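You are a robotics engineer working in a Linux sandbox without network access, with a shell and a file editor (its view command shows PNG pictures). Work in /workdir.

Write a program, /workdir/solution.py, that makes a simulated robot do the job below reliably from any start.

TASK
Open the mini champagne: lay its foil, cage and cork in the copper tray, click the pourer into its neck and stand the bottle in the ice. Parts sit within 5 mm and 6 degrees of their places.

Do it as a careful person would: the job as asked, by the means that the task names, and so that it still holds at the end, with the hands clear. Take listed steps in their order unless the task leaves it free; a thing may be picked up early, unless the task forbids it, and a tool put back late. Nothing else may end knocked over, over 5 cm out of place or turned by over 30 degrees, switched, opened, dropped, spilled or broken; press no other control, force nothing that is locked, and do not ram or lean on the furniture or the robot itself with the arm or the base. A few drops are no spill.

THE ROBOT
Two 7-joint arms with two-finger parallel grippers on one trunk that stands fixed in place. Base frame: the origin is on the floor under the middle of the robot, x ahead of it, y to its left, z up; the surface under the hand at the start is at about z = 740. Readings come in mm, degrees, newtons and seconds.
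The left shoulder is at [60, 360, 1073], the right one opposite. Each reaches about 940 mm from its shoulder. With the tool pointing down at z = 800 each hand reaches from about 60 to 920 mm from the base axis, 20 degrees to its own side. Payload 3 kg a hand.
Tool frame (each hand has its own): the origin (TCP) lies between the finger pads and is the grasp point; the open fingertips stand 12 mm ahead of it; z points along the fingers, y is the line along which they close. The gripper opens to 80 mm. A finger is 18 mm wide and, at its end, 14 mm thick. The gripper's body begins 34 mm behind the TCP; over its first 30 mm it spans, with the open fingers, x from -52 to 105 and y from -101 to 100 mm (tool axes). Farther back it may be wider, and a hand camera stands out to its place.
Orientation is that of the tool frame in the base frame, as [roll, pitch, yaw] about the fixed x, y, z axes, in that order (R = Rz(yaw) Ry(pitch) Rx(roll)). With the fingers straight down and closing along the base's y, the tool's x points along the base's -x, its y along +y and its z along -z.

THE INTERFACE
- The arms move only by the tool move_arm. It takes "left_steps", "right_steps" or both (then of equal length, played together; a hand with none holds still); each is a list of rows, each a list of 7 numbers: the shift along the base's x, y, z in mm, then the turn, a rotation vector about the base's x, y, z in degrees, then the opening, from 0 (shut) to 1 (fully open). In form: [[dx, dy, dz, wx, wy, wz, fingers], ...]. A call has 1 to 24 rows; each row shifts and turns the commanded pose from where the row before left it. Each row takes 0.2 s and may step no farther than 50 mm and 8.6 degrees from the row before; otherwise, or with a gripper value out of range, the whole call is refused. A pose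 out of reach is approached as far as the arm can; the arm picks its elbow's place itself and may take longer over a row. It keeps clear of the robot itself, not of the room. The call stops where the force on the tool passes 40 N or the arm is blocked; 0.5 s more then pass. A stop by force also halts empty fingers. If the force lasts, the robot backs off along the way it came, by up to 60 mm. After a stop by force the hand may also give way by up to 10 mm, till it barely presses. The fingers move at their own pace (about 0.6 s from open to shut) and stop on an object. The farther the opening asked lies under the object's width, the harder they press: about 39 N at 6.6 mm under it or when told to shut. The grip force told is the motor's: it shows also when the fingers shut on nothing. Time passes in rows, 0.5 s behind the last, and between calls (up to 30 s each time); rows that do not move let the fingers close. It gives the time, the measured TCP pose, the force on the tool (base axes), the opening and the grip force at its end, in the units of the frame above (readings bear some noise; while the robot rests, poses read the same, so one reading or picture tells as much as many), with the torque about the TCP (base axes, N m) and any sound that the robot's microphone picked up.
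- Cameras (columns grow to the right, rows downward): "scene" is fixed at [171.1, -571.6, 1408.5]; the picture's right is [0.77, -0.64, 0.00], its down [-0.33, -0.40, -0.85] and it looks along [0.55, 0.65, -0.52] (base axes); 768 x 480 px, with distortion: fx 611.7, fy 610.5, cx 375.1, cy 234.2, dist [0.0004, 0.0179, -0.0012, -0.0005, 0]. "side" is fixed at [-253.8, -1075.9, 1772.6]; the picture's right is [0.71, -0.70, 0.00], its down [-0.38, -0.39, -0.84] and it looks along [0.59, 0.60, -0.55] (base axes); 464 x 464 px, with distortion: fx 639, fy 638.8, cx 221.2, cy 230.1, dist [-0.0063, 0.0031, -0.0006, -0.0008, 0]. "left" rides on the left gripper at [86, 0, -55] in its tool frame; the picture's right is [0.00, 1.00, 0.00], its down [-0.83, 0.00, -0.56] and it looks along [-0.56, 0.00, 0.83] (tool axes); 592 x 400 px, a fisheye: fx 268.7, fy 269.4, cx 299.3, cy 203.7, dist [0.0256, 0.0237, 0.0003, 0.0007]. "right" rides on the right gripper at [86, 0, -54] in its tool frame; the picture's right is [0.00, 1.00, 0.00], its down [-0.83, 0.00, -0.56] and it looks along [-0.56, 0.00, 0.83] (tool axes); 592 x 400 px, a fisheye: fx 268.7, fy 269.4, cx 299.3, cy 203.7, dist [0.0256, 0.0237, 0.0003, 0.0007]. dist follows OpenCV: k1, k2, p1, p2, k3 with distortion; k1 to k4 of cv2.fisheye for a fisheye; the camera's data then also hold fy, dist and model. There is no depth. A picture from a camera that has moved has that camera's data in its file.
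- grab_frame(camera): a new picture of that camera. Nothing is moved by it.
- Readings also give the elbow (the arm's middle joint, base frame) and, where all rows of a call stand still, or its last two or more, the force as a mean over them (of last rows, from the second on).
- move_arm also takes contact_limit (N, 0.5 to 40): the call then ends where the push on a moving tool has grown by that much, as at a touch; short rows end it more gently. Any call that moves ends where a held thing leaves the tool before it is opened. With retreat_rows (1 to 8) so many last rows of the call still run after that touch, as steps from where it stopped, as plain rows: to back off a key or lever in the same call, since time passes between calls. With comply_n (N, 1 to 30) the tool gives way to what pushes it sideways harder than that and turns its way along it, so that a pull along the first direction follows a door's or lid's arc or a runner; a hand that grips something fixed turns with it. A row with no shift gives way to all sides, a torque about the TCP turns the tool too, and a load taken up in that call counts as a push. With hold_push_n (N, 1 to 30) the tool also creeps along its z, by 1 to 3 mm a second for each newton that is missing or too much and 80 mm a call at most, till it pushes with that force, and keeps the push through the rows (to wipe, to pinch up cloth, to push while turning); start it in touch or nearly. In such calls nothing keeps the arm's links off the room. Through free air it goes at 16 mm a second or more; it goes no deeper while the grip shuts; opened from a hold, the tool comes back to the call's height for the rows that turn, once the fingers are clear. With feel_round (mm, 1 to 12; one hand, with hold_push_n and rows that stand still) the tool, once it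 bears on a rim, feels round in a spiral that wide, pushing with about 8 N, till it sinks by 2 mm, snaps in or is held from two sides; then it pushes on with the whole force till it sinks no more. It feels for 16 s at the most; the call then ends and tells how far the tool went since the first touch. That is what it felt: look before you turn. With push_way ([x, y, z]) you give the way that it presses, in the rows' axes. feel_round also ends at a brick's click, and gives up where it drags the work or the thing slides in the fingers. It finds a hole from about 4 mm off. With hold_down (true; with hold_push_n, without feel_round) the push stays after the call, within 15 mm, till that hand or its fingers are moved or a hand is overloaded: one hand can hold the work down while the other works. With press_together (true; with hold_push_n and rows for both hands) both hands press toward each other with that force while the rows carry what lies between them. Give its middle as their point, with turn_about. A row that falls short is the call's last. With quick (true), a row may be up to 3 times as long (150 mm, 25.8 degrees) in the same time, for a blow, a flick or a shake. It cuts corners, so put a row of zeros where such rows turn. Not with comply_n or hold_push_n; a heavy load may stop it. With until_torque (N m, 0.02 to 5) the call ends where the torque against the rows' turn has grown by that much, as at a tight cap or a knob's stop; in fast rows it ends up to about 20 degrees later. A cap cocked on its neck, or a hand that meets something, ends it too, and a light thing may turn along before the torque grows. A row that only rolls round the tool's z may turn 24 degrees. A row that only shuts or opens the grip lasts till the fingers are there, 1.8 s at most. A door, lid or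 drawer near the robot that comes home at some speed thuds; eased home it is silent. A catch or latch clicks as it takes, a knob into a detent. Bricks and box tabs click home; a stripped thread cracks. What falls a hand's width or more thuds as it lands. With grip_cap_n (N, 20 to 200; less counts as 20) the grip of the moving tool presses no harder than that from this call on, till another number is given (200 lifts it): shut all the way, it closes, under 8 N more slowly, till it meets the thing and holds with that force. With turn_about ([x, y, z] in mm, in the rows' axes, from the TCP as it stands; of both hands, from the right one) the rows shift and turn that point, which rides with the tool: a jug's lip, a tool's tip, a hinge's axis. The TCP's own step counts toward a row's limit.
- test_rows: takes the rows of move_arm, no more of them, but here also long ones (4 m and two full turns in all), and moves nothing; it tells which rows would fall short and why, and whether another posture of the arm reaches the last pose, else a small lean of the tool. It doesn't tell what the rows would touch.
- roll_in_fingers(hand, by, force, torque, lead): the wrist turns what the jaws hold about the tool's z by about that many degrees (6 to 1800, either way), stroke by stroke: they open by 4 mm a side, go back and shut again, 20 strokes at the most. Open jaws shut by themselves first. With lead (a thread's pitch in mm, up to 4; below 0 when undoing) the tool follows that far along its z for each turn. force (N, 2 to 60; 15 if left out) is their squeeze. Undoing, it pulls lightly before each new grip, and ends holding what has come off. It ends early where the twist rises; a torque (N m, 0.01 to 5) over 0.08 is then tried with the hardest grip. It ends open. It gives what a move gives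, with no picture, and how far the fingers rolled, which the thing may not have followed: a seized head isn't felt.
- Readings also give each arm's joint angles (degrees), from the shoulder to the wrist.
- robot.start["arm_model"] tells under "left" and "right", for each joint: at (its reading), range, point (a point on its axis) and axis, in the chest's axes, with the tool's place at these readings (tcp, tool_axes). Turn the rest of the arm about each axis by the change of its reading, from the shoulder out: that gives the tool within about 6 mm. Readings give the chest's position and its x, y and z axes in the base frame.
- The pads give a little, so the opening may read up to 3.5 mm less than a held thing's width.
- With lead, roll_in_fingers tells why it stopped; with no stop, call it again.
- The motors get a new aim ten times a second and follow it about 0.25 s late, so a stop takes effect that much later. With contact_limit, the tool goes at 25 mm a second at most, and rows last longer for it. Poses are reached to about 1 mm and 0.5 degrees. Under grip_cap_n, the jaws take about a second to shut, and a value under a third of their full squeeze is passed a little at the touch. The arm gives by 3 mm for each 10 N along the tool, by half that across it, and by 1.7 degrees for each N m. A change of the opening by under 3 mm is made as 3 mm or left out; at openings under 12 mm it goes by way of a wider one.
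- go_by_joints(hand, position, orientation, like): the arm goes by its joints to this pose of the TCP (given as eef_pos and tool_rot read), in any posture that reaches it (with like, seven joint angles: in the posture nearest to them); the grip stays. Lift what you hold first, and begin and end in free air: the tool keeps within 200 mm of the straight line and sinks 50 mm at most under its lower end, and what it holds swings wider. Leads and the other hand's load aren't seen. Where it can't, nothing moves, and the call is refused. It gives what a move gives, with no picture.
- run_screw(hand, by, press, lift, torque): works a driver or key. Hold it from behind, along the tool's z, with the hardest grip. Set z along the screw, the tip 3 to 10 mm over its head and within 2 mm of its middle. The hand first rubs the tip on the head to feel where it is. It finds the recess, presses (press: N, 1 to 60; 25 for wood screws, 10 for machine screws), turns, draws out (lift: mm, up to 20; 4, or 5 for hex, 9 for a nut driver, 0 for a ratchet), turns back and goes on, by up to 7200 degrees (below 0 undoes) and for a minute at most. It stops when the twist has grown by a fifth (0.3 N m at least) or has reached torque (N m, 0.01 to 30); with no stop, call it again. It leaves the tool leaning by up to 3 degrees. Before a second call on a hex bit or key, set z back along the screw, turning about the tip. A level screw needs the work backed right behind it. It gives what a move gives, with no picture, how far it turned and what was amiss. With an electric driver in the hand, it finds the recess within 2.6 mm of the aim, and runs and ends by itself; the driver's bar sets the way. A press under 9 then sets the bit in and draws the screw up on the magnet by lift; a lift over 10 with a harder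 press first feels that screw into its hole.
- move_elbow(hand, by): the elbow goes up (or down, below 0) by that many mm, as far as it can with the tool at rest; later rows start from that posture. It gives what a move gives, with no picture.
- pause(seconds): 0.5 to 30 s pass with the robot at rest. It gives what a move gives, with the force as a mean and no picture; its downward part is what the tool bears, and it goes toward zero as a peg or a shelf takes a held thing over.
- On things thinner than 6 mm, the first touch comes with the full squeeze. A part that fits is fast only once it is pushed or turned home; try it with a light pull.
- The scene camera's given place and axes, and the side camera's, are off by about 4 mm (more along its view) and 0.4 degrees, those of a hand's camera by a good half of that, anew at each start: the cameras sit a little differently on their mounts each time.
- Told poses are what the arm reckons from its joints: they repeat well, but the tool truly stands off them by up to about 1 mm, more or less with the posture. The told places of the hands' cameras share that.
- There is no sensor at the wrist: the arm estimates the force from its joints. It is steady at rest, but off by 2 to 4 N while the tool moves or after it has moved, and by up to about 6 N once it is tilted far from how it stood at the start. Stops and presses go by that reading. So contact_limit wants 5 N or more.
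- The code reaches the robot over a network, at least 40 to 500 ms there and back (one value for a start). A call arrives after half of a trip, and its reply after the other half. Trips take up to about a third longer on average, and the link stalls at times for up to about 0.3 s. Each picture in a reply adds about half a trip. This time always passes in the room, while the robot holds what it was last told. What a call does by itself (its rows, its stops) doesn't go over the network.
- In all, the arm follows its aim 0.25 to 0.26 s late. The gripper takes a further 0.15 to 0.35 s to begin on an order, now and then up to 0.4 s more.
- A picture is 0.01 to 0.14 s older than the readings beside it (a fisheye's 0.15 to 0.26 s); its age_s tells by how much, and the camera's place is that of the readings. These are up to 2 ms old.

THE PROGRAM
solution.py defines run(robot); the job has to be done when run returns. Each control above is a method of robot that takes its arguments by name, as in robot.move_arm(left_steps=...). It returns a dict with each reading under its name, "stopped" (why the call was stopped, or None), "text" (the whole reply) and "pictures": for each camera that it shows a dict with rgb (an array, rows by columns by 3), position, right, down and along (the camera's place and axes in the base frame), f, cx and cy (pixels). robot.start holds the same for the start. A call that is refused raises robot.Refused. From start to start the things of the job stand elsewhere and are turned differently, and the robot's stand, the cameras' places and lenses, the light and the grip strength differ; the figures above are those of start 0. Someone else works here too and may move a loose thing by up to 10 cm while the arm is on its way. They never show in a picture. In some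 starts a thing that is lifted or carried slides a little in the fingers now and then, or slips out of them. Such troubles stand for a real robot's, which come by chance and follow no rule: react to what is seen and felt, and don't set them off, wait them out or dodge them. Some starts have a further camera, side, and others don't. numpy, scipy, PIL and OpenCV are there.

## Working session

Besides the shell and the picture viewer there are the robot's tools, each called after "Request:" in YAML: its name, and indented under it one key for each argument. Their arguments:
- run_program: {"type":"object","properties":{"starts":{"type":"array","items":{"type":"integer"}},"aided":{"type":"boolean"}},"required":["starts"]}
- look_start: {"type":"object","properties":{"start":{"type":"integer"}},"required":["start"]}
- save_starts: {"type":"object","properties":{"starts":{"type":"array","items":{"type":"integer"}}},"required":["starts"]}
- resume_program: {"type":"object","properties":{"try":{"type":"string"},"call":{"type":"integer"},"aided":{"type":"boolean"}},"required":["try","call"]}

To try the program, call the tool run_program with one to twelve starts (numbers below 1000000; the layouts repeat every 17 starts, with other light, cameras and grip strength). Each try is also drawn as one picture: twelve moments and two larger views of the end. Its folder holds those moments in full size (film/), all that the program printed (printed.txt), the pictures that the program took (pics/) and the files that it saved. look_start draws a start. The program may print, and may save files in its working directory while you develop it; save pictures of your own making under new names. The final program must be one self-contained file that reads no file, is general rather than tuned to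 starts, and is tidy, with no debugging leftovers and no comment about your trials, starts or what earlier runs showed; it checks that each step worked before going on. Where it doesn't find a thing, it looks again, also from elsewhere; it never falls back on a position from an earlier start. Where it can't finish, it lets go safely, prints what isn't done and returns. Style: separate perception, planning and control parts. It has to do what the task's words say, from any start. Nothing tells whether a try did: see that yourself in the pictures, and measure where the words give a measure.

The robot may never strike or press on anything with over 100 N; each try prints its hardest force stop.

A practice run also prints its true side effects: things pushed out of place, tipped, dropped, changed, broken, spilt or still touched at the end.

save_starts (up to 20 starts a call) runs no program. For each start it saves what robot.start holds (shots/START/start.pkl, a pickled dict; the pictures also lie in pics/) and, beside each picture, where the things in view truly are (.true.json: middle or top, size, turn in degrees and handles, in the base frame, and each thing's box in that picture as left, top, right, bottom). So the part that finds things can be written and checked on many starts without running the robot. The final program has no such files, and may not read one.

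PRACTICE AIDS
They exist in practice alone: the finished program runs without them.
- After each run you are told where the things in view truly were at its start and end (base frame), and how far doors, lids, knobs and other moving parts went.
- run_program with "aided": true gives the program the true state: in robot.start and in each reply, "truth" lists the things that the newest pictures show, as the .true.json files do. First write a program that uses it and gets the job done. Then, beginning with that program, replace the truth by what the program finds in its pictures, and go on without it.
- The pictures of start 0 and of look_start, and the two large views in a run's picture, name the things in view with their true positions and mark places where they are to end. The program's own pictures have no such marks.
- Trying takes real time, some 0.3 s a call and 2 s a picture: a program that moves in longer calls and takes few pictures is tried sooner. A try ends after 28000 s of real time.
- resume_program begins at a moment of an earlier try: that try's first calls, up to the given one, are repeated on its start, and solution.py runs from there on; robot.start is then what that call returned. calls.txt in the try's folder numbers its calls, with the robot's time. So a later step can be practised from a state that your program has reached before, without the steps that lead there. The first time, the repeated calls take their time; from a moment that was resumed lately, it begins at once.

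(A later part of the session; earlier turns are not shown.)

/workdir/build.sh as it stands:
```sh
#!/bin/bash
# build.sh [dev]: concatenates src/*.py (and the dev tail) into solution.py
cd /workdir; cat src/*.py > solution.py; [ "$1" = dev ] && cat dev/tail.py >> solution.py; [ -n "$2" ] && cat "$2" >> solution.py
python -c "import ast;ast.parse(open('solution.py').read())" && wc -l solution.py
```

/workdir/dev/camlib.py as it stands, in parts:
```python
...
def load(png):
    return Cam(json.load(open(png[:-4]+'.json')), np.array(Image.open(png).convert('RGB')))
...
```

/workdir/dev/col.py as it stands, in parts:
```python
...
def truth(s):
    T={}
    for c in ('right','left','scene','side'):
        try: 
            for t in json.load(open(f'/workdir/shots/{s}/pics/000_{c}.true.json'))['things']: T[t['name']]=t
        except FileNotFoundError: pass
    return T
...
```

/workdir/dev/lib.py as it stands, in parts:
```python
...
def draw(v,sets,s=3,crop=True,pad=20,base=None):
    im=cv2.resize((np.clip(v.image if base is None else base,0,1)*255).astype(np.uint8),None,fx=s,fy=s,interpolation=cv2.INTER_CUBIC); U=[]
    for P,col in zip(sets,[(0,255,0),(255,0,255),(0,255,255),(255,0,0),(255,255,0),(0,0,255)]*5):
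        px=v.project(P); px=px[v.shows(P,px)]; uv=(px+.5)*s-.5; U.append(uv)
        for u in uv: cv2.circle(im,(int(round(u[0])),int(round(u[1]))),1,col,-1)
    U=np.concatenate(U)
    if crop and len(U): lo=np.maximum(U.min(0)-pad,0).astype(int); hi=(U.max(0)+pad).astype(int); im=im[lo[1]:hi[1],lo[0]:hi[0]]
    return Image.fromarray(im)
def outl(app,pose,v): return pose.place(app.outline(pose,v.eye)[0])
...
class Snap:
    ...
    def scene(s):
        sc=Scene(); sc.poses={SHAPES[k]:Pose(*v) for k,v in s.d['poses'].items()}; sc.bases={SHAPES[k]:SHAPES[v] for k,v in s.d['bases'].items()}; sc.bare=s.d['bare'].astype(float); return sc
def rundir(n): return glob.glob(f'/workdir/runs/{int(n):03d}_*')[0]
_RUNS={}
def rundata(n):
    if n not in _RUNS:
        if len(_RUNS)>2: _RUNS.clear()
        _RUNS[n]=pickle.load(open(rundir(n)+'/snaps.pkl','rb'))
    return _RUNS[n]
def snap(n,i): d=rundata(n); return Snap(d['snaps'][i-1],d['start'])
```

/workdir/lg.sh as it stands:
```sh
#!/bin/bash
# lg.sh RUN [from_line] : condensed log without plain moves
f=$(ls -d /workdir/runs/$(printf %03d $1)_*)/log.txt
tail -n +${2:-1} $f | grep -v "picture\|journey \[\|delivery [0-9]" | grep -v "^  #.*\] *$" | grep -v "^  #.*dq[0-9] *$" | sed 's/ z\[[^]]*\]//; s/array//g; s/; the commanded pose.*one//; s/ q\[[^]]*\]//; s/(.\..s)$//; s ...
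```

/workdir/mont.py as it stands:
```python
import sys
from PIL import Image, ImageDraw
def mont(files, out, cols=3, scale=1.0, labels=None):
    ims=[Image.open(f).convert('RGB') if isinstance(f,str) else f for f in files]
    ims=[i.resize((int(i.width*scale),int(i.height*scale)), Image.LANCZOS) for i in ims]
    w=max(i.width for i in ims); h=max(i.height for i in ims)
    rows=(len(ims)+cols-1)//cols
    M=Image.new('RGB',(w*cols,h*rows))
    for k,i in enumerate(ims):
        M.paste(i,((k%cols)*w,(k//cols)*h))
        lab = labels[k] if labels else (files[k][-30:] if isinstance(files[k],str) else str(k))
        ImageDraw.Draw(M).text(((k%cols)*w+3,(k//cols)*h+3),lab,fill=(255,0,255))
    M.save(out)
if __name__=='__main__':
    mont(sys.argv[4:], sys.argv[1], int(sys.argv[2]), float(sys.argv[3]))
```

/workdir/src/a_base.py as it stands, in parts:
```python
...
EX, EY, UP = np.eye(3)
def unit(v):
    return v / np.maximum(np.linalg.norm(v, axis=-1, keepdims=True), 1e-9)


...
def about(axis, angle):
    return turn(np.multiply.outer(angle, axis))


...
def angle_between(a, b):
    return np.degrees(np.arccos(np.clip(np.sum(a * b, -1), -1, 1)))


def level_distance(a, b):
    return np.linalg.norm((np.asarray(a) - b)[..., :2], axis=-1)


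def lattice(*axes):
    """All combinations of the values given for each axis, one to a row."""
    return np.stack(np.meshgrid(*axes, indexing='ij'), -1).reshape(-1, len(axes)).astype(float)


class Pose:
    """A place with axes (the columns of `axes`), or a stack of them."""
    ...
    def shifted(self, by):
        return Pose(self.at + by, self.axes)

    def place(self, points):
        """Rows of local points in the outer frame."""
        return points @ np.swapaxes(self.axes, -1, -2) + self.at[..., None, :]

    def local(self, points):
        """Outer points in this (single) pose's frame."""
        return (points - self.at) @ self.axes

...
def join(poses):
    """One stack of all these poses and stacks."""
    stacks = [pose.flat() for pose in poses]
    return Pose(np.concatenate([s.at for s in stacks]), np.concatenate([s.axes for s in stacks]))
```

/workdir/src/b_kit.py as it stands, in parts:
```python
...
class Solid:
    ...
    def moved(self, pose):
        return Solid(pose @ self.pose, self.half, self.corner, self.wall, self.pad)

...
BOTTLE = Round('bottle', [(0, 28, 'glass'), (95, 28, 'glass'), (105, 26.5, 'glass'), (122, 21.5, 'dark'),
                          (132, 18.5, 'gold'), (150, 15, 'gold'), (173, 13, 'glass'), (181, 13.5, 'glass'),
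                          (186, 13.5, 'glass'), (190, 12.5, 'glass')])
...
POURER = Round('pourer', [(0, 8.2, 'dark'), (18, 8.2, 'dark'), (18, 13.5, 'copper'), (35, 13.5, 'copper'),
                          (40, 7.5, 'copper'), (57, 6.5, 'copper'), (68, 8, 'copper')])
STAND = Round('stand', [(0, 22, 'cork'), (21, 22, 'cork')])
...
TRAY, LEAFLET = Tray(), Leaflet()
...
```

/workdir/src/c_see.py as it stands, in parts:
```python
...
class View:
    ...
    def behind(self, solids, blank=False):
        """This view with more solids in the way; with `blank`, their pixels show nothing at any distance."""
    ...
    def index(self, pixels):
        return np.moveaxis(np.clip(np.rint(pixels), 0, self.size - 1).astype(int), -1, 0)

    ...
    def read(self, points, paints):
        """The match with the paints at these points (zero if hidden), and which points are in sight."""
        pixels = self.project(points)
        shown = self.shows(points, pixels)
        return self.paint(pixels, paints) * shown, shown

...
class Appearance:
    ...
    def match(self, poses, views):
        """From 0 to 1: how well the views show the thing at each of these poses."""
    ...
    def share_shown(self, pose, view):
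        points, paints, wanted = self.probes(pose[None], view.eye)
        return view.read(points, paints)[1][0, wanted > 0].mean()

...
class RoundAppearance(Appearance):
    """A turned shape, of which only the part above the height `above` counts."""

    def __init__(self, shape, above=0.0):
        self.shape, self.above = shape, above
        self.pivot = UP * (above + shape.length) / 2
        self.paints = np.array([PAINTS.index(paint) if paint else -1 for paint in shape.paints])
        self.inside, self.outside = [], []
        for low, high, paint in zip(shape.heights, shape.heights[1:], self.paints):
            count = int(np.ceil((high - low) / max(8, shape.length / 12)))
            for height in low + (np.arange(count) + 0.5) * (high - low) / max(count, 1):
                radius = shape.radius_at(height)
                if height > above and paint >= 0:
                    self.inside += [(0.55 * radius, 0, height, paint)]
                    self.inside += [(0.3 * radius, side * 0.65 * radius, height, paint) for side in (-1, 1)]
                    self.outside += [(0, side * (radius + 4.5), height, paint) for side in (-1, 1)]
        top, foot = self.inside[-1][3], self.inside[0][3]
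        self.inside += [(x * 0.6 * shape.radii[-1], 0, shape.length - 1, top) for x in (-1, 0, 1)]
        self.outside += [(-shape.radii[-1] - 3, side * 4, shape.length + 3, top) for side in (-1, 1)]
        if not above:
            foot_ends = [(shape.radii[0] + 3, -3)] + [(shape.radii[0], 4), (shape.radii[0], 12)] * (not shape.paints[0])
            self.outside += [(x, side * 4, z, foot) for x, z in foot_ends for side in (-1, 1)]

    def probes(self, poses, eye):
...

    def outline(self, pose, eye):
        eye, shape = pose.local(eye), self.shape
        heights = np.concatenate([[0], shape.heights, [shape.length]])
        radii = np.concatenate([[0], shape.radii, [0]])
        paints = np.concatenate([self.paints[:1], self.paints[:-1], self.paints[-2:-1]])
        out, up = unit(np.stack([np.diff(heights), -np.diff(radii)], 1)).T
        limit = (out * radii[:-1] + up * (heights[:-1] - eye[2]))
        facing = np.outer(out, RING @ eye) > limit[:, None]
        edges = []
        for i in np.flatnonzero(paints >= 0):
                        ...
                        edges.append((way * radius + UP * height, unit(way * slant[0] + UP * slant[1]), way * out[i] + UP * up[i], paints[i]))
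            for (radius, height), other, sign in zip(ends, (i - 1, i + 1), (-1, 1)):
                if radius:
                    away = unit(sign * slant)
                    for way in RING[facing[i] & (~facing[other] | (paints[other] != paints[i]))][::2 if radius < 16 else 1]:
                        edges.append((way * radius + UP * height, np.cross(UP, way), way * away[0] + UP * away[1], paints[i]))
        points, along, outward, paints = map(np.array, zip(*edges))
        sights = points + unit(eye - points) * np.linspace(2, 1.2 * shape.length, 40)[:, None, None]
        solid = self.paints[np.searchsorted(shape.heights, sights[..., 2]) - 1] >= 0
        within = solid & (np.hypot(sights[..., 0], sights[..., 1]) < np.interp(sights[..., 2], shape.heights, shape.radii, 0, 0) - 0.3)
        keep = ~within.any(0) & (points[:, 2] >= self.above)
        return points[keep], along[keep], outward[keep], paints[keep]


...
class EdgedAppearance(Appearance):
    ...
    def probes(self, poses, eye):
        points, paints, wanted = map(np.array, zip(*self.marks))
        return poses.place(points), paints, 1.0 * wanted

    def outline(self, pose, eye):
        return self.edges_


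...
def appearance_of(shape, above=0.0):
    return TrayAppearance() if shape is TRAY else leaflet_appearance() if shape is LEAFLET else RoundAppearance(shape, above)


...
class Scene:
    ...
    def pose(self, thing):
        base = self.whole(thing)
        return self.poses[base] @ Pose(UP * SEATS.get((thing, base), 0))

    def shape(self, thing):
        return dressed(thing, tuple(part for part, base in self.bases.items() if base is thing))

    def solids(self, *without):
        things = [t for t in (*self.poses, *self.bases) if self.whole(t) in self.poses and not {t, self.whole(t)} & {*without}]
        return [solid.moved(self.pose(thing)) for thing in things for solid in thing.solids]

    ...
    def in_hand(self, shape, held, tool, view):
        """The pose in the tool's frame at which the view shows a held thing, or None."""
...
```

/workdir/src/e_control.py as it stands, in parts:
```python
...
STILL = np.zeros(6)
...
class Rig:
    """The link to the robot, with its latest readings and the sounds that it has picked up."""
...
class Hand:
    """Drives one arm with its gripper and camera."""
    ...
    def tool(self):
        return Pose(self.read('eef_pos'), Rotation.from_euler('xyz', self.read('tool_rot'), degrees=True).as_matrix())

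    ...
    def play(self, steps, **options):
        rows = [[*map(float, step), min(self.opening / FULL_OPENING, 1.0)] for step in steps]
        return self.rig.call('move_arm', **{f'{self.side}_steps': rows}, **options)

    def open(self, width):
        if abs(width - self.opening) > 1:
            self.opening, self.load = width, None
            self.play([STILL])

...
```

```bash
cd /workdir && sed -i 's#^f=.*#f=$(ls -d /workdir/runs/$1* | head -1)/log.txt#' lg.sh; tail -22 runs/024_start3/log.txt | cut -c1-200; echo; ./lg.sh 024_start0 38 | head -70
```

```text
  #133 300s r 3  [585.3 -41.1 830.9] h-50 t-0 l-0 F[ 0.6 -1.   0.7] w41.9 q[ 26  31   5 113  -4  36  84]  
  #135 picture 27 right
    confirm stand True [584.9 -40.3 740. ] y0.0 z[0. 0. 1.] ERR [ -0.1  -0.3 -37. ] yaw 90.0 tilt 0.0/0 (0.1s)
    approach pourer cost 0.4 pick [584.9 -40.3 781. ] h-50 t0 l0 anchor bottle (1.5s)
  #136 305s r 10 {'contact_limit': 7.0} [584.5 -39.7 780.7] h-50 t0 l-0 F[ 0.6 -0.4  2.1] w41.9 q[ 27  38   4 111  -6  32  85]  
  #137 306s r 1 {'grip_cap_n': 200} [584.8 -39.6 781.1] h-50 t0 l-0 F[-0.3 -0.5  1.7] w25.4 q[ 27  38   4 111  -6  32  85]  
  #138 309s r 10  [584.2 -39.6 820.9] h-50 t0 l-0 F[-0.5 -1.2 -0.3] w25.4 q[ 27  32   5 113  -5  35  85]  
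    delivery 10 (0.1s)
  #139 312s r 10  [581.4 132.1 980.3] h-40 t-1 l0 F[-0.2 -1.3  0.3] w25.4 q[36 35 10 82 -6 63 86]  
  #141 picture 28 right
    in_hand pourer (array([16.2, -0.6, -4.3]), array([ 0.3, 24.3, -0.1])) ERR [-2.6  1.8  1.4] yaw 92.7 tilt 24.9/1 (0.0s)
    confirm bottle True [578.7 128.4 739.6] y-160.1 z[0. 0. 1.] ERR [-0.2 -0.9 -0.4] yaw 4.9 tilt 0.5/0 (0.1s)
  #142 316s r 1  [579.5 129.9 979.9] h-40 t-0 l-0 F[-0.1 -1.1  0.9] w25.4 q[36 35  9 82 -6 64 87]  
    carry [578.8 130.  949.6] h-40 t0 l-0 (0.2s)
  #143 318s r 5 {'contact_limit': 7.0} [578.9 130.2 959.2] h-40 t0 l-0 F[ 0.  -0.6  2. ] w25.4 q[36 36  9 84 -6 61 87]  
  #144 321s r 8 {'contact_limit': 5} [579.1 130.1 951.4] h-40 t1 l-0 F[-1.  -0.7  4.1] w25.4 q[37 37  9 84 -7 61 87]  
  #145 324s r 10 {'hold_push_n': 14} [579.3 130.7 950.5] h-40 t1 l-0 F[-2.  -0.3 14.6] w25.7 q[37 37  9 84 -7 60 87]  
  #146 327s r 10 {'hold_push_n': 21} [579.3 130.8 949.3] h-40 t1 l-0 F[-3.4 -4.3 21.1] w25.7 q[37 37  9 84 -7 60 87]   heard: snap
  #147 328s r 1  [579.1 130.4 949.2] h-40 t0 l-0 F[-3.1 -4.1 20.7] w25.7 q[36 37  9 84 -6 60 87]  
  #148 330s r 1  [578.8 130.2 948.9] h-40 t0 l-0 F[-0.4 -2.6  0.5] w42.6 q[36 36  9 84 -6 60 87]  
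  #149 332s r 5  [578.9 129.7 986.8] h-40 t0 l-1 F[-0.9  0.2 -0.8] w42.6 q[37 35  9 81 -6 66 87]  
    approach raised NoWay('there is no way to take the pourer') (6.3s)

 #33 62s r 11 [ 579.4 121.9 1000.2] h-50 t-15 l-0 F[ 2.5 -1.7 -0.6] w34.3 heard: pop
 in_hand foil (([-2.9, 1. , 1.9]), ([-0.2, -1.3, -0.1])) ERR [ 1.5 -1.5 -3. ] yaw -1.6 tilt 1.4/1 
 confirm tray True [ 746.5 -154.7 740. ] y-71.6 ERR [ 2.5 -0.7 -48. ] yaw 0.4 tilt 0.0/0 
 carry [ 792.3 -181.6 777. ] h-82 t-15 l-0 
 confirm foil True [ 792.9 -182.3 744. ] y118.3 ERR [ 0.9 -0.3 0.3] yaw -1.7 tilt 0.0/0 
 misplacement foil 0.8 
 confirm bottle False 
 find bottle False 
 confirm bottle True [579.7 121.3 739.8] y149.8 ERR [ 0.9 -1.3 -0.2] yaw -2.2 tilt 0.4/0 
 confirm bottle False 
 find bottle False 
 confirm bottle True [579.8 121.6 739.8] y149.8 ERR [ 1. -1. -0.2] yaw -2.2 tilt 0.4/0 
 confirm bottle False 
 find bottle False 
 confirm bottle True [579.8 121.6 739.7] y149.8 ERR [ 1. -1. -0.3] yaw -2.2 tilt 0.4/0 
 confirm bottle False 
 find bottle False 
 confirm bottle True [579.7 121.8 739.7] y149.8 ERR [ 0.9 -0.8 -0.3] yaw -2.2 tilt 0.4/0 
 approach raised Setback('the cage is not where it was seen before') (13.3s)
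 confirm bottle False 
 find bottle False 
 confirm bottle True [579.7 121.8 739.7] y149.8 ERR [ 0.9 -0.8 -0.3] yaw -2.2 tilt 0.4/0 
 confirm bottle False 
 find bottle False 
 confirm bottle True [579.5 121.9 739.7] y149.8 ERR [ 0.8 -0.8 -0.3] yaw -2.2 tilt 0.4/0 
 confirm bottle False 
 find bottle False 
 confirm bottle True [579.6 121.9 739.7] y149.8 ERR [ 0.8 -0.8 -0.3] yaw -2.2 tilt 0.4/0 
 confirm bottle False 
 find bottle False 
 confirm bottle True [579.6 121.9 739.7] y149.8 ERR [ 0.9 -0.7 -0.3] yaw -2.2 tilt 0.4/0 
 approach raised Setback('the cage is not where it was seen before') (12.5s)
 confirm bottle False 
 find bottle False 
 confirm bottle True [579.7 121.9 739.7] y149.8 ERR [ 0.9 -0.8 -0.3] yaw -2.2 tilt 0.4/0 
 confirm bottle False 
 find bottle False 
 confirm bottle True [579.6 121.9 739.7] y149.8 ERR [ 0.8 -0.8 -0.3] yaw -2.2 tilt 0.4/0 
 confirm bottle False 
 find bottle False 
 confirm bottle True [579.5 121.9 739.7] y149.8 ERR [ 0.8 -0.7 -0.3] yaw -2.2 tilt 0.4/0 
 confirm bottle False 
 find bottle False 
 confirm bottle True [579.3 122.1 739.7] y149.8 ERR [ 0.6 -0.6 -0.3] yaw -2.2 tilt 0.5/0 
 approach raised Setback('the cage is not where it was seen before') (11.8s)
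 confirm bottle True [579.6 121.7 739.6] y149.8 ERR [ 0.9 -0.9 -0.4] yaw -2.2 tilt 0.4/0 
 approach cage cost 0.4 pick [580.1 120.4 943.6] h160 t-15 l-0 anchor tray 
 #123 241s r 11 [579.6 120.6 993.8] h160 t-15 l-0 F[ 1.7 -0.6 -0.5] w28.6 heard: pop
 in_hand cage (([ 5.5, 0.5, -1.3]), ([0.1, 3.6, 0. ])) ERR [ 2.8 -4.6 2.6] yaw -0.6 tilt 3.8/1 
 confirm tray True [ 746.1 -155. 740. ] y-71.8 ERR [ 2.1 -1. -48. ] yaw 0.2 tilt 0.0/0 
 carry [ 799.6 -237.4 773. ] h128 t-15 l0 
 confirm cage True [ 799.3 -238.4 744. ] y117.8 ERR [ 0.3 -1.4 0.5] yaw -1.2 tilt 0.0/0 
 misplacement cage 1.1 
 confirm bottle True [581.1 122.1 738.9] y149.8 ERR [ 1.9 0. -1.1] yaw -1.2 tilt 0.1/0 
 approach cork cost 3.5 pick [578. 119. 938.9] h50 t45 l-0 anchor None (12.9s)
 #144 290s r 10 [578.6 118.2 976.9] h50 t45 l-0 F[-1. -0.8 -2. ] w23.8 heard: pop
 in_hand cork (([ 0.2, -0.4, -0.5]), ([-0. , -1.9, 0. ])) ERR [-0. -1.5 -0.9] yaw 0.5 tilt 88.3/94 
 carry [ 627.8 -385.5 757. ] h30 t-45 l0 
 confirm cork True [ 601.2 -401.9 748.4] y122.7 ERR [-0.5 -1.6 0.6] yaw -1.3 tilt 76.0/76 
 confirm cork True [ 601. -401.8 748.4] y122.3 ERR [-0.6 -1.6 0.6] yaw -1.7 tilt 76.0/76 
 approach cork cost 2.7 pick [ 600.8 -401.9 757.7] h30 t29 l0 anchor None 
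 in_hand cork (([-2.7, 1.5, 4.9]), ([ 0. , -1.7, 0.2])) ERR [ 0.8 -1.3 -4.5] yaw 4.8 tilt 162.2/165 
 carry [ 620.4 -399.6 776.1] h-132 t-59 l0 
 #168 339s r 9 {'contact_limit': 5} [ 620.7 -400.3 776. ] h-132 t-59 l0 F[-1.8 -1.4 -0.9] w14.3 stopped in row 9 (right hand): touch; the commanded pose now lies on the r
 confirm cork True [ 623.3 -399.7 774. ] y-52.1 ERR [ 1.3 -1.7 0. ] yaw 4.9 tilt 180.0/180 
 confirm cork True [ 623.5 -399.1 774. ] y-52.1 ERR [ 1.5 -1.1 0. ] yaw 4.9 tilt 180.0/180 
 approach cork cost 0.3 pick [ 623.5 -399.1 772. ] h8 t15 l0 anchor tray 
 in_hand cork (([0.9, 0. , 0.9]), ([-0.1, 0.9, 0. ])) ERR [ 0.7 -0.5 -0.9] yaw 4.8 tilt 179.3/180 
 confirm tray True [ 745.6 -155.3 740. ] y-72.0 ERR [ 1.6 -1.3 -48. ] yaw -0.0 tilt 0.0/0 
 carry [ 732.4 -227.9 776. ] h48 t15 l0 
```

```bash
cd /workdir && ./lg.sh 024_start0 38 | tail -n +71 | grep -v "^ confirm\|^ in_hand"; grep -B3 -A3 "40 N\|passe" runs/024_start0/log.txt | cut -c1-250 | head -20; cd dev; python - <<'EOF'
import re
s=open('lib.py').read()
s=s.replace("def rundir(n): return glob.glob(f'/workdir/runs/{int(n):03d}_*')[0]","def rundir(n): return glob.glob(f'/workdir/runs/{n:03d}_*' if isinstance(n,int) else '/workdir/runs/%03d_start%d'%n)[0]")
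open('lib.py','w').write(s)
EOF
cat > v1.py <<'EOF'
from lib import *
ims=[]
s=snap((24,0),11); sc=s.scene(); a=appearance_of(sc.shape(BOTTLE)); v=s.view.behind(sc.solids(BOTTLE)); p=sc.pose(BOTTLE)
pts,pa,w=a.probes(p[None],v.eye); val,sh=v.read(pts,pa); print(a.match(p[None],[v]),(sh[0]*w).sum()/w.sum(),np.c_[p.local(pts[0])[:,2],pa,w,val[0],sh[0]][sh[0]].T.round(1))
ims.append(draw(v,[outl(a,p,v),pts[0][w>0],pts[0][w==0]],s=1.5,crop=False))
s=snap((24,3),28); sc=s.scene(); r=sc.in_hand(POURER,s.held,s.tool,s.view); a=appearance_of(POURER)
ims.append(draw(s.view,[outl(a,s.tool@s.held,s.view),outl(a,s.tool@r,s.view)],s=3,pad=120))
mont(ims,'../view/a.png',2)
EOF
python v1.py
```

```text
 misplacement cork 2.5 
 approach pourer cost 0.4 pick [585.6 -42.1 781. ] h110 t0 l0 anchor bottle 
 carry [580.7 118.9 949.6] h130 t0 l-1 
 #203 405s r 10 {'hold_push_n': 21} [581.3 119.9 949.2] h129 t1 l-1 F[-1.8 -0.3 21.8] w25.5 heard: snap
 #205 408s r 1 [581.3 117.6 945.7] h129 t1 l-1 F[ 1.5 -0.8 1. ] w35.7 stopped in row 1 (right hand): the force on the tool passed its limit at 59 N (the readings are from
 approach bottle cost 2.1 pick [589. 130.7 916.2] h-121 t-60 l-0 anchor None 
 carry [588.5 130.7 916. ] h-42 t-60 l0 
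 approach bottle cost 1.3 pick [589.6 129.9 916.5] h-110 t-53 l-0 anchor None 
 carry [588.4 130.2 916. ] h-42 t-53 l0 
 #245 478s r 8 {'contact_limit': 5} [589.4 130.9 917.5] h-42 t-53 l0 F[ 1.2 -0.3 -2.6] w27.9 stopped in row 8 (right hand): touch; the commanded pose now lies on the row'
 approach bottle cost 0.7 pick [591.1 132.5 916.2] h-67 t-53 l-0 anchor tray 
 carry [ 728. -102.1 932. ] h-62 t-53 l0 
 #264 509s r 8 {'contact_limit': 5} [ 727.6 -102. 932.5] h-62 t-53 l0 F[ 2.4 -1.7 -3.1] w27.5 stopped in row 8 (right hand): touch; the commanded pose now lies on the row
 find bottle False 
 misplacement bottle 2.8 
  #202 403s r 10 {'hold_push_n': 14} [581.6 119.6 950.4] h129 t1 l-1 F[ 0.  -1.2 13.3] w25.8 q[ 46  35  -4  87   3  58 -89]  
  #203 405s r 10 {'hold_push_n': 21} [581.3 119.9 949.2] h129 t1 l-1 F[-1.8 -0.3 21.8] w25.5 q[ 45  35  -4  87   3  57 -89]   heard: snap
  #204 406s r 1  [581.  119.7 949.2] h129 t1 l-1 F[ 0.5  1.2 22. ] w25.5 q[ 45  34  -4  88   3  57 -89]  
  #205 408s r 1  [581.3 117.6 945.7] h129 t1 l-1 F[ 1.5 -0.8  1. ] w35.7 q[ 45  34  -4  88   3  57 -89]  stopped in row 1 (right hand): the force on the tool passed its limit at 59 N (the readings are from after the stop); the commanded pose is now t
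  #206 409s r 5  [581.1 117.4 995.8] h129 t1 l-1 F[ 1.3 -1.1 -1. ] w42.5 q[ 45  31  -3  85   3  62 -89]  
  #207 410s l 1  [578.7 122.1 823. ] h120 t-90 l-0 F[ 3.1  0.2 -3. ] w79.6 q[ 22  38 -12 133 133  89  12]  
  #208 412s l 7  [539.8 187.3 823. ] h120 t-90 l0 F[ 2.3  1.2 -3.4] w79.6 q[ 17  36 -16 140 125  95   9]  
[0.29] 1.0 [[  7.9   7.9   7.9  23.7  23.8  23.7  39.6  39.6  39.6  55.4  55.4  55.4  71.3  71.2  71.3  87.1  87.1  87.1 100.  100.  100.  113.5 113.5 113.5 127.  127.  127.  136.5 136.5 136.5 145.5 145.5
  145.5 155.8 155.8 155.8 167.3 167.3 167.3 173.5 173.5 173.5 177.5 177.5 177.5 183.5 183.5 183.5 188.  188.  188.  191.  191.  191.  195.5 195.5 195.5 200.  200.  200.  203.3 203.3 203.3 206.
  206.  206.  207.3 207.3 207.3 209.  209.  209.  209.  209.  209.    7.9   7.9  23.8  23.8  39.6  39.6  55.4  55.4  71.3  71.2  87.1  87.1 100.  100.  113.5 113.5 127.  127.  136.5 136.5 145.5
  145.5 155.8 155.8 167.3 167.3 173.5 173.5 177.5 177.5 183.5 183.5 188.  188.  191.  191.  195.5 195.5 200.  200.  203.3 203.3 206.  206.  207.3 207.3 209.  209.  213.  213.   -3.   -3. ]
 [  6.    6.    6.    6.    6.    6.    6.    6.    6.    6.    6.    6.    6.    6.    6.    6.    6.    6.    6.    6.    6.    6.    6.    6.    7.    7.    7.    2.    2.    2.    2.    2.
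    2.    2.    2.    2.    2.    2.    2.    6.    6.    6.    6.    6.    6.    6.    6.    6.    6.    6.    6.    1.    1.    1.    1.    1.    1.    1.    1.    1.    2.    2.    2.    2.
    2.    2.    2.    2.    2.    2.    2.    2.    2.    2.    2.    6.    6.    6.    6.    6.    6.    6.    6.    6.    6.    6.    6.    6.    6.    6.    6.    7.    7.    2.    2.    2.
    2.    2.    2.    2.    2.    6.    6.    6.    6.    6.    6.    6.    6.    1.    1.    1.    1.    1.    1.    2.    2.    2.    2.    2.    2.    2.    2.    2.    2.    6.    6. ]
 [  1.    1.    1.    1.    1.    1.    1.    1.    1.    1.    1.    1.    1.    1.    1.    1.    1.    1.    1.    1.    1.    1.    1.    1.    1.    1.    1.    1.    1.    1.    1.    1.
    1.    1.    1.    1.    1.    1.    1.    1.    1.    1.    1.    1.    1.    1.    1.    1.    1.    1.    1.    1.    1.    1.    1.    1.    1.    1.    1.    1.    1.    1.    1.    1.
    1.    1.    1.    1.    1.    1.    1.    1.    1.    1.    1.    0.    0.    0.    0.    0.    0.    0.    0.    0.    0.    0.    0.    0.    0.    0.    0.    0.    0.    0.    0.    0.
    0.    0.    0.    0.    0.    0.    0.    0.    0.    0.    0.    0.    0.    0.    0.    0.    0.    0.    0.    0.    0.    0.    0.    0.    0.    0.    0.    0.    0.    0.    0. ]
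 [  0.    0.2   0.2   0.1   0.8   0.1   0.    0.5   0.1   0.    0.1   0.    0.1   0.1   0.1   0.1   0.1   0.1   0.2   0.1   0.1   0.    0.    0.    0.    0.    0.    1.    0.6   0.8   1.    0.4
    0.9   0.    0.2   0.    0.    0.8   0.    0.1   0.    0.    0.    0.    0.    0.    0.    0.    0.    0.    0.9   0.    0.    0.    0.    0.    0.    0.    0.    0.    0.9   0.7   1.    1.
    0.4   1.    1.    0.4   0.9   1.    1.    1.    1.    1.    1.    0.    0.    0.1   0.    0.1   0.    0.1   0.    0.1   0.    0.1   0.    0.1   0.    0.1   0.    0.1   0.    0.    0.    0.
    0.    0.    0.    0.    0.    0.    0.    0.    0.    0.    0.    0.    0.    0.    0.    0.    0.    0.    0.    0.    0.    0.    0.    0.    0.    0.    0.    0.    0.    0.    0. ]
 [  1.    1.    1.    1.    1.    1.    1.    1.    1.    1.    1.    1.    1.    1.    1.    1.    1.    1.    1.    1.    1.    1.    1.    1.    1.    1.    1.    1.    1.    1.    1.    1.
    1.    1.    1.    1.    1.    1.    1.    1.    1.    1.    1.    1.    1.    1.    1.    1.    1.    1.    1.    1.    1.    1.    1.    1.    1.    1.    1.    1.    1.    1.    1.    1.
    1.    1.    1.    1.    1.    1.    1.    1.    1.    1.    1.    1.    1.    1.    1.    1.    1.    1.    1.    1.    1.    1.    1.    1.    1.    1.    1.    1.    1.    1.    1.    1.
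    1.    1.    1.    1.    1.    1.    1.    1.    1.    1.    1.    1.    1.    1.    1.    1.    1.    1.    1.    1.    1.    1.    1.    1.    1.    1.    1.    1.    1.    1.    1. ]]
```

View /workdir/view/a.png

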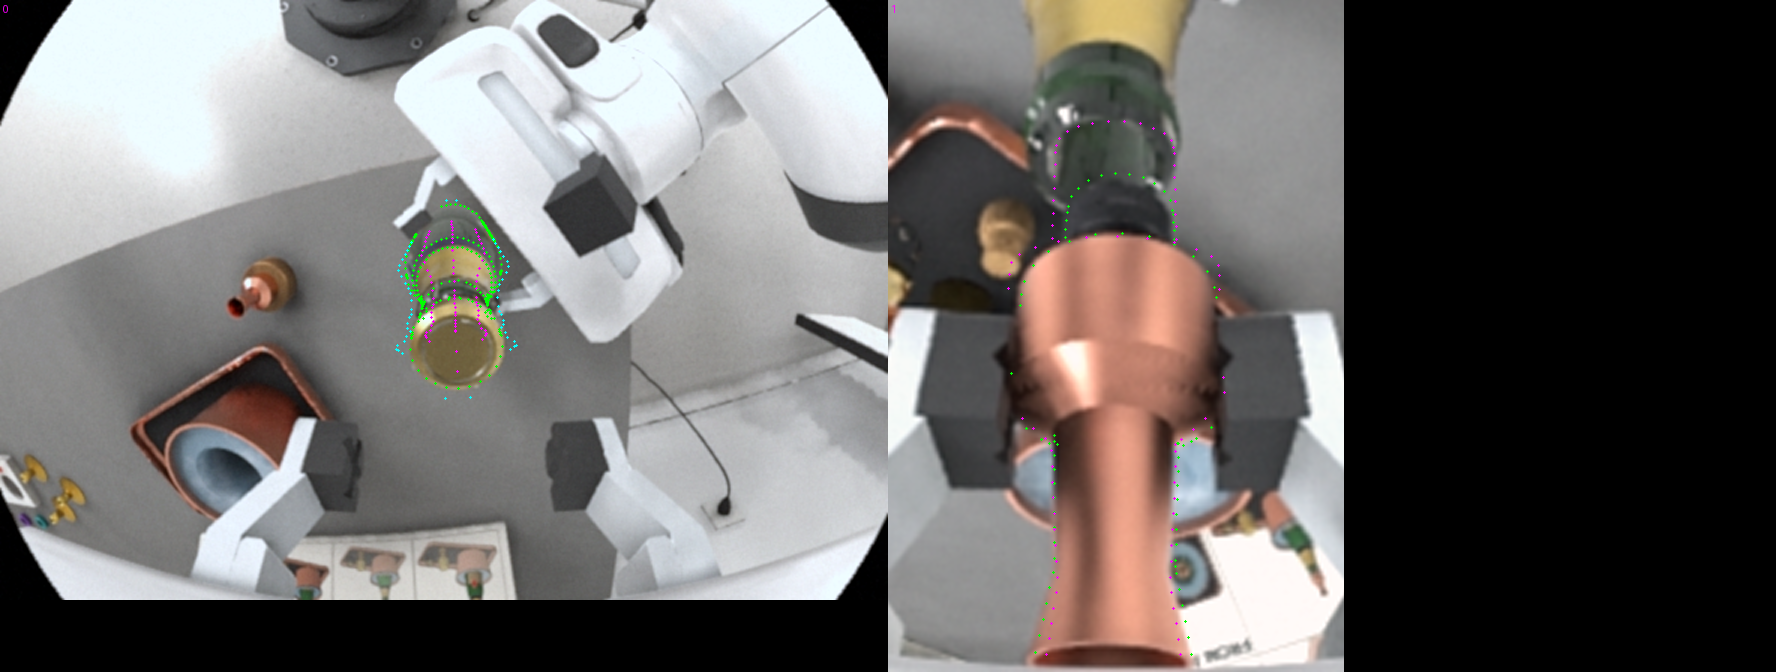

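```bash
cd /workdir
python - <<'EOF'
p='/workdir/src/c_see.py'; s=open(p).read()
old=s[s.index("        self.inside, self.outside = [], []"):s.index("    def outline(self, pose, eye):\n        eye, shape = pose.local(eye), self.shape")]
new='''        self.marks, self.mark_paints = map(np.array, zip(*[self.marks_from(slant) for slant in np.arange(0, 181, self.SLANT_STEP)]))

    def solid_at(self, points, margin=0.0):
        shape, heights = self.shape, points[..., 2]
        painted = self.paints[np.searchsorted(shape.heights, heights) - 1] >= 0
        return painted & (level_distance(points, 0) < np.interp(heights, shape.heights, shape.radii, 0, 0) - margin)

    def marks_from(self, slant):
        """Points spread over the surface that is seen from this far off the axis, then points just beside it; and their paints."""
        shape, frame = self.shape, about(EY, slant)
        cell, reach, side = max(1.0, shape.length / 90), shape.length / 2 + shape.radius, shape.radius + 8
        grid = np.arange(-reach, reach, cell), np.arange(-side, side, cell), np.arange(reach, -reach, -cell)
        points = lattice(*grid).reshape(*map(len, grid), 3) @ frame.T + UP * shape.length / 2
        solid = self.solid_at(points)
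        covered, depth = solid.any(-1), solid.argmax(-1)
        beyond, nearest = distance_transform_edt(~covered, return_indices=True)
        marks = np.take_along_axis(points, depth[tuple(nearest)][..., None, None], 2)[:, :, 0]
        heights = marks[tuple(nearest)][..., 2]
        zones = (distance_transform_edt(covered) * cell > 2.5, self.INSIDE), (np.abs(beyond * cell - 4.5) < cell, self.OUTSIDE)
        cells = [np.flatnonzero(zone & (heights > self.above)) for zone, _ in zones]
        chosen = np.concatenate([np.resize(c, max(len(c), 1))[np.linspace(0, len(c) - 1, count).astype(int)] for c, (_, count) in zip(cells, zones)])
        return marks.reshape(-1, 3)[chosen], self.paints[np.searchsorted(shape.heights, heights.ravel()[chosen]) - 1]

    def probes(self, poses, eye):
        sight = unit(eye - poses.place(self.pivot[None])[:, 0])
        side = unit(np.cross(poses.z, sight))
        facing = Pose(poses.at, np.stack([np.cross(side, poses.z), side, poses.z], -1))
        slants = np.rint(angle_between(poses.z, sight) / self.SLANT_STEP).astype(int)
        return facing.place(self.marks[slants]), self.mark_paints[slants], np.repeat([1.0, 0.0], (self.INSIDE, self.OUTSIDE))

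'''
s=s.replace(old,new)
s=s.replace('''    """A turned shape, of which only the part above the height `above` counts."""
''','''    """A turned shape, of which only the part above the height `above` counts."""
    INSIDE, OUTSIDE, SLANT_STEP = 47, 29, 10
''')
s=s.replace('''        solid = self.paints[np.searchsorted(shape.heights, sights[..., 2]) - 1] >= 0
        within = solid & (np.hypot(sights[..., 0], sights[..., 1]) < np.interp(sights[..., 2], shape.heights, shape.radii, 0, 0) - 0.3)
        keep = ~within.any(0) & (points[:, 2] >= self.above)''','''        keep = ~self.solid_at(sights, 0.3).any(0) & (points[:, 2] >= self.above)''')
open(p,'w').write(s)
EOF
cd dev; cat > w1.py <<'EOF'
# match of each known thing in every picture of some runs, at the true pose
from lib import *
def true_pose(s,sc,th):
    t=s.truth.get('pourer' if th is STAND else th.name); p=sc.poses[th]
    if t is None or th is LEAFLET: return None
    c=np.array(t['centre'],float)
    if th in (TRAY,STAND): return Pose((c[0],c[1],740),about(UP,t['yaw']))
    return p.shifted(c-p.at-p.z*th.length/2)
if __name__=='__main__':
  for run in [(24,0),(24,3),(24,6)]:
    n=len(rundata(run)['snaps']); R={}
    for i in range(6,n+1):
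        s=snap(run,i); sc=s.scene()
        for th in sc.poses:
            p=true_pose(s,sc,th)
            if p is None or th is TRAY: continue
            v=s.view.behind(sc.solids(th)+([so.moved(s.tool@s.held) for so in s.load.solids] if s.load else []))
            a=appearance_of(sc.shape(th))
            if a.share_shown(p,v)>.55 and np.linalg.norm(p.at+a.pivot-v.eye)<330: R.setdefault(th.name,[]).append(f"{i}:{a.match(p[None],[v])[0]:.2f}"[:-4]+f"{a.match(p[None],[v])[0]*100:.0f}")
    for k,v in R.items(): print(run,k,' '.join(v))
EOF
time python w1.py; sed -n 140,149p ../runs/024_start3/calls.txt; cat > y2.py <<'EOF'

def run(robot):
    rig=Rig(robot); h=Hand(rig,'right'); h.opening=0
    def show(t): print(t,h.tool.at,h.read('force'),h.width,rig.sounds, rig.reading['text'].split('\n')[0][:200])
    show('start')
    for f in (14,21):
        h.play([STILL]*10,hold_push_n=f,push_way=[0,0,-1]); show(f)
    print([l[:200] for l in rig.reading['text'].split('\n') if not l.startswith(('left','right','chest'))])
    for i in range(6):
        h.play([[0,0,2,0,0,0],STILL,STILL]); show('up2')
        if h.read('force')[2]<3: break
    h.open(43); show('open'); h.play([[0,0,10,0,0,0]]*2); show('up20')
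EOF
cd ..; ./build.sh x dev/y2.py
```

```text
(24, 0) stand 6:96 12:84 14:85 16:85 18:86 20:86 22:85 24:85 26:85 28:85 30:87 32:84 34:86 35:73 45:94 46:96 47:93
(24, 0) bottle 6:48 8:31 11:23 12:70 13:23 14:63 15:26 16:64 17:27 18:66 19:25 20:65 21:26 22:67 23:24 24:68 25:28 26:67 27:25 28:63 29:22 30:67 31:24 32:66 33:26 34:66 35:32 38:69 48:36 49:28 50:30 52:37 53:36 54:33 56:34 57:34 58:34 60:30 61:65
(24, 0) foil 10:91 37:100 42:78 45:100 46:92 60:67 61:77
(24, 0) cage 37:91 42:82 43:80 45:85 46:84 60:97
(24, 0) cork 40:97 41:99 43:99 44:99 46:100 60:99
(24, 3) stand 6:89 11:90 12:85 13:89 14:86 15:92 16:95 17:86 22:94 23:95 25:86 26:90 27:73
(24, 3) bottle 6:44 8:54 9:94 11:38 12:69 13:37 14:73 15:33 18:71 28:33
(24, 3) foil 10:99 17:98 22:100 23:99 26:98
(24, 3) cage 17:87 22:73 23:70 25:93 26:81 27:78
(24, 3) cork 20:100 21:100 23:100 24:100 26:100 27:100
(24, 6) bottle 6:53 7:41 9:36 10:32 11:35 14:39 15:33 16:60 17:33 20:70 30:35
(24, 6) foil 13:91 19:96 24:93 27:87 28:97 29:90
(24, 6) stand 15:90 16:92 17:92 18:94 27:92 28:94 29:75
(24, 6) cage 19:94 24:55 25:46 26:53 27:79 28:84 29:72
(24, 6) cork 22:100 23:100 25:100 26:100 28:100 29:100
140 313.9 s pause
141 314.4 s grab_frame
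142 316.0 s move_arm
143 318.1 s move_arm
144 320.6 s move_arm
145 323.6 s move_arm
146 326.6 s move_arm
147 327.8 s move_arm
148 330.3 s move_arm
149 332.3 s move_arm
1855 solution.py
real	0m10.407s
user	0m10.275s
sys	0m0.352s
```

Request:
resume_program:
  try: "runs/024_start3"
  call: 144

```text
start 3: the program ran to its end; ended at 338 s after 9 calls; force stops 0; side effects: mini is still touched; picture: runs/025_start3/film.png
truly, at the start (base frame, mm): chiller tray middle [751.0, -59.0, 788.0], turned -176.0 degrees; mini champagne bottle middle [621.0, 134.0, 835.0], turned -165.0 degrees; gold foil middle [621.0, 134.0, 932.0], turned -165.0 degrees; copper pourer middle [585.0, -40.0, 777.0], turned -90.0 degrees
truly, at the end (base frame, mm): chiller tray middle [751.0, -59.0, 788.0], turned -176.0 degrees; mini champagne bottle middle [579.0, 130.0, 835.0], turned -165.0 degrees; gold foil middle [714.0, -96.0, 765.0], turned 174.0 degrees; wire cage middle [659.0, -91.0, 761.0], turned -177.0 degrees; small cork middle [686.0, -30.0, 761.0], turned -110.0 degrees; copper pourer middle [579.0, 130.0, 946.0], turned -79.0 degrees
start [579.  130.2 951.6] [-1.  -0.7  4.1] 25.4  time: 320.6
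14 [579.3 130.7 950.3] [-2.2 -1.  14.8] 25.7  time: 323.6
21 [579.1 130.9 949. ] [-3.3 -3.8 19.3] 25.7 heard: snap time: 326.6
['time: 326.6', 'heard: snap']
up2 [579.  130.6 948.9] [-2.7 -3.4 15.2] 25.7 heard: snap time: 328.1
up2 [579.1 130.8 948.9] [-2.7 -3.2 14. ] 25.7 heard: snap time: 329.8
up2 [578.9 130.5 948.9] [-1.8 -2.8  9.8] 25.7 heard: snap time: 331.3
up2 [579.  130.7 948.9] [-1.9 -1.4  5.7] 25.7 heard: snap time: 332.9
up2 [578.8 130.4 948.9] [-0.3 -1.   0.9] 25.7 heard: snap time: 334.4
open [578.8 130.5 948.9] [-0.9 -0.1  0.1] 42.6 heard: snap time: 336.1
up20 [578.6 130.1 968.1] [ 0.1 -0.5 -0.5] 42.6 heard: snap time: 337.4
```

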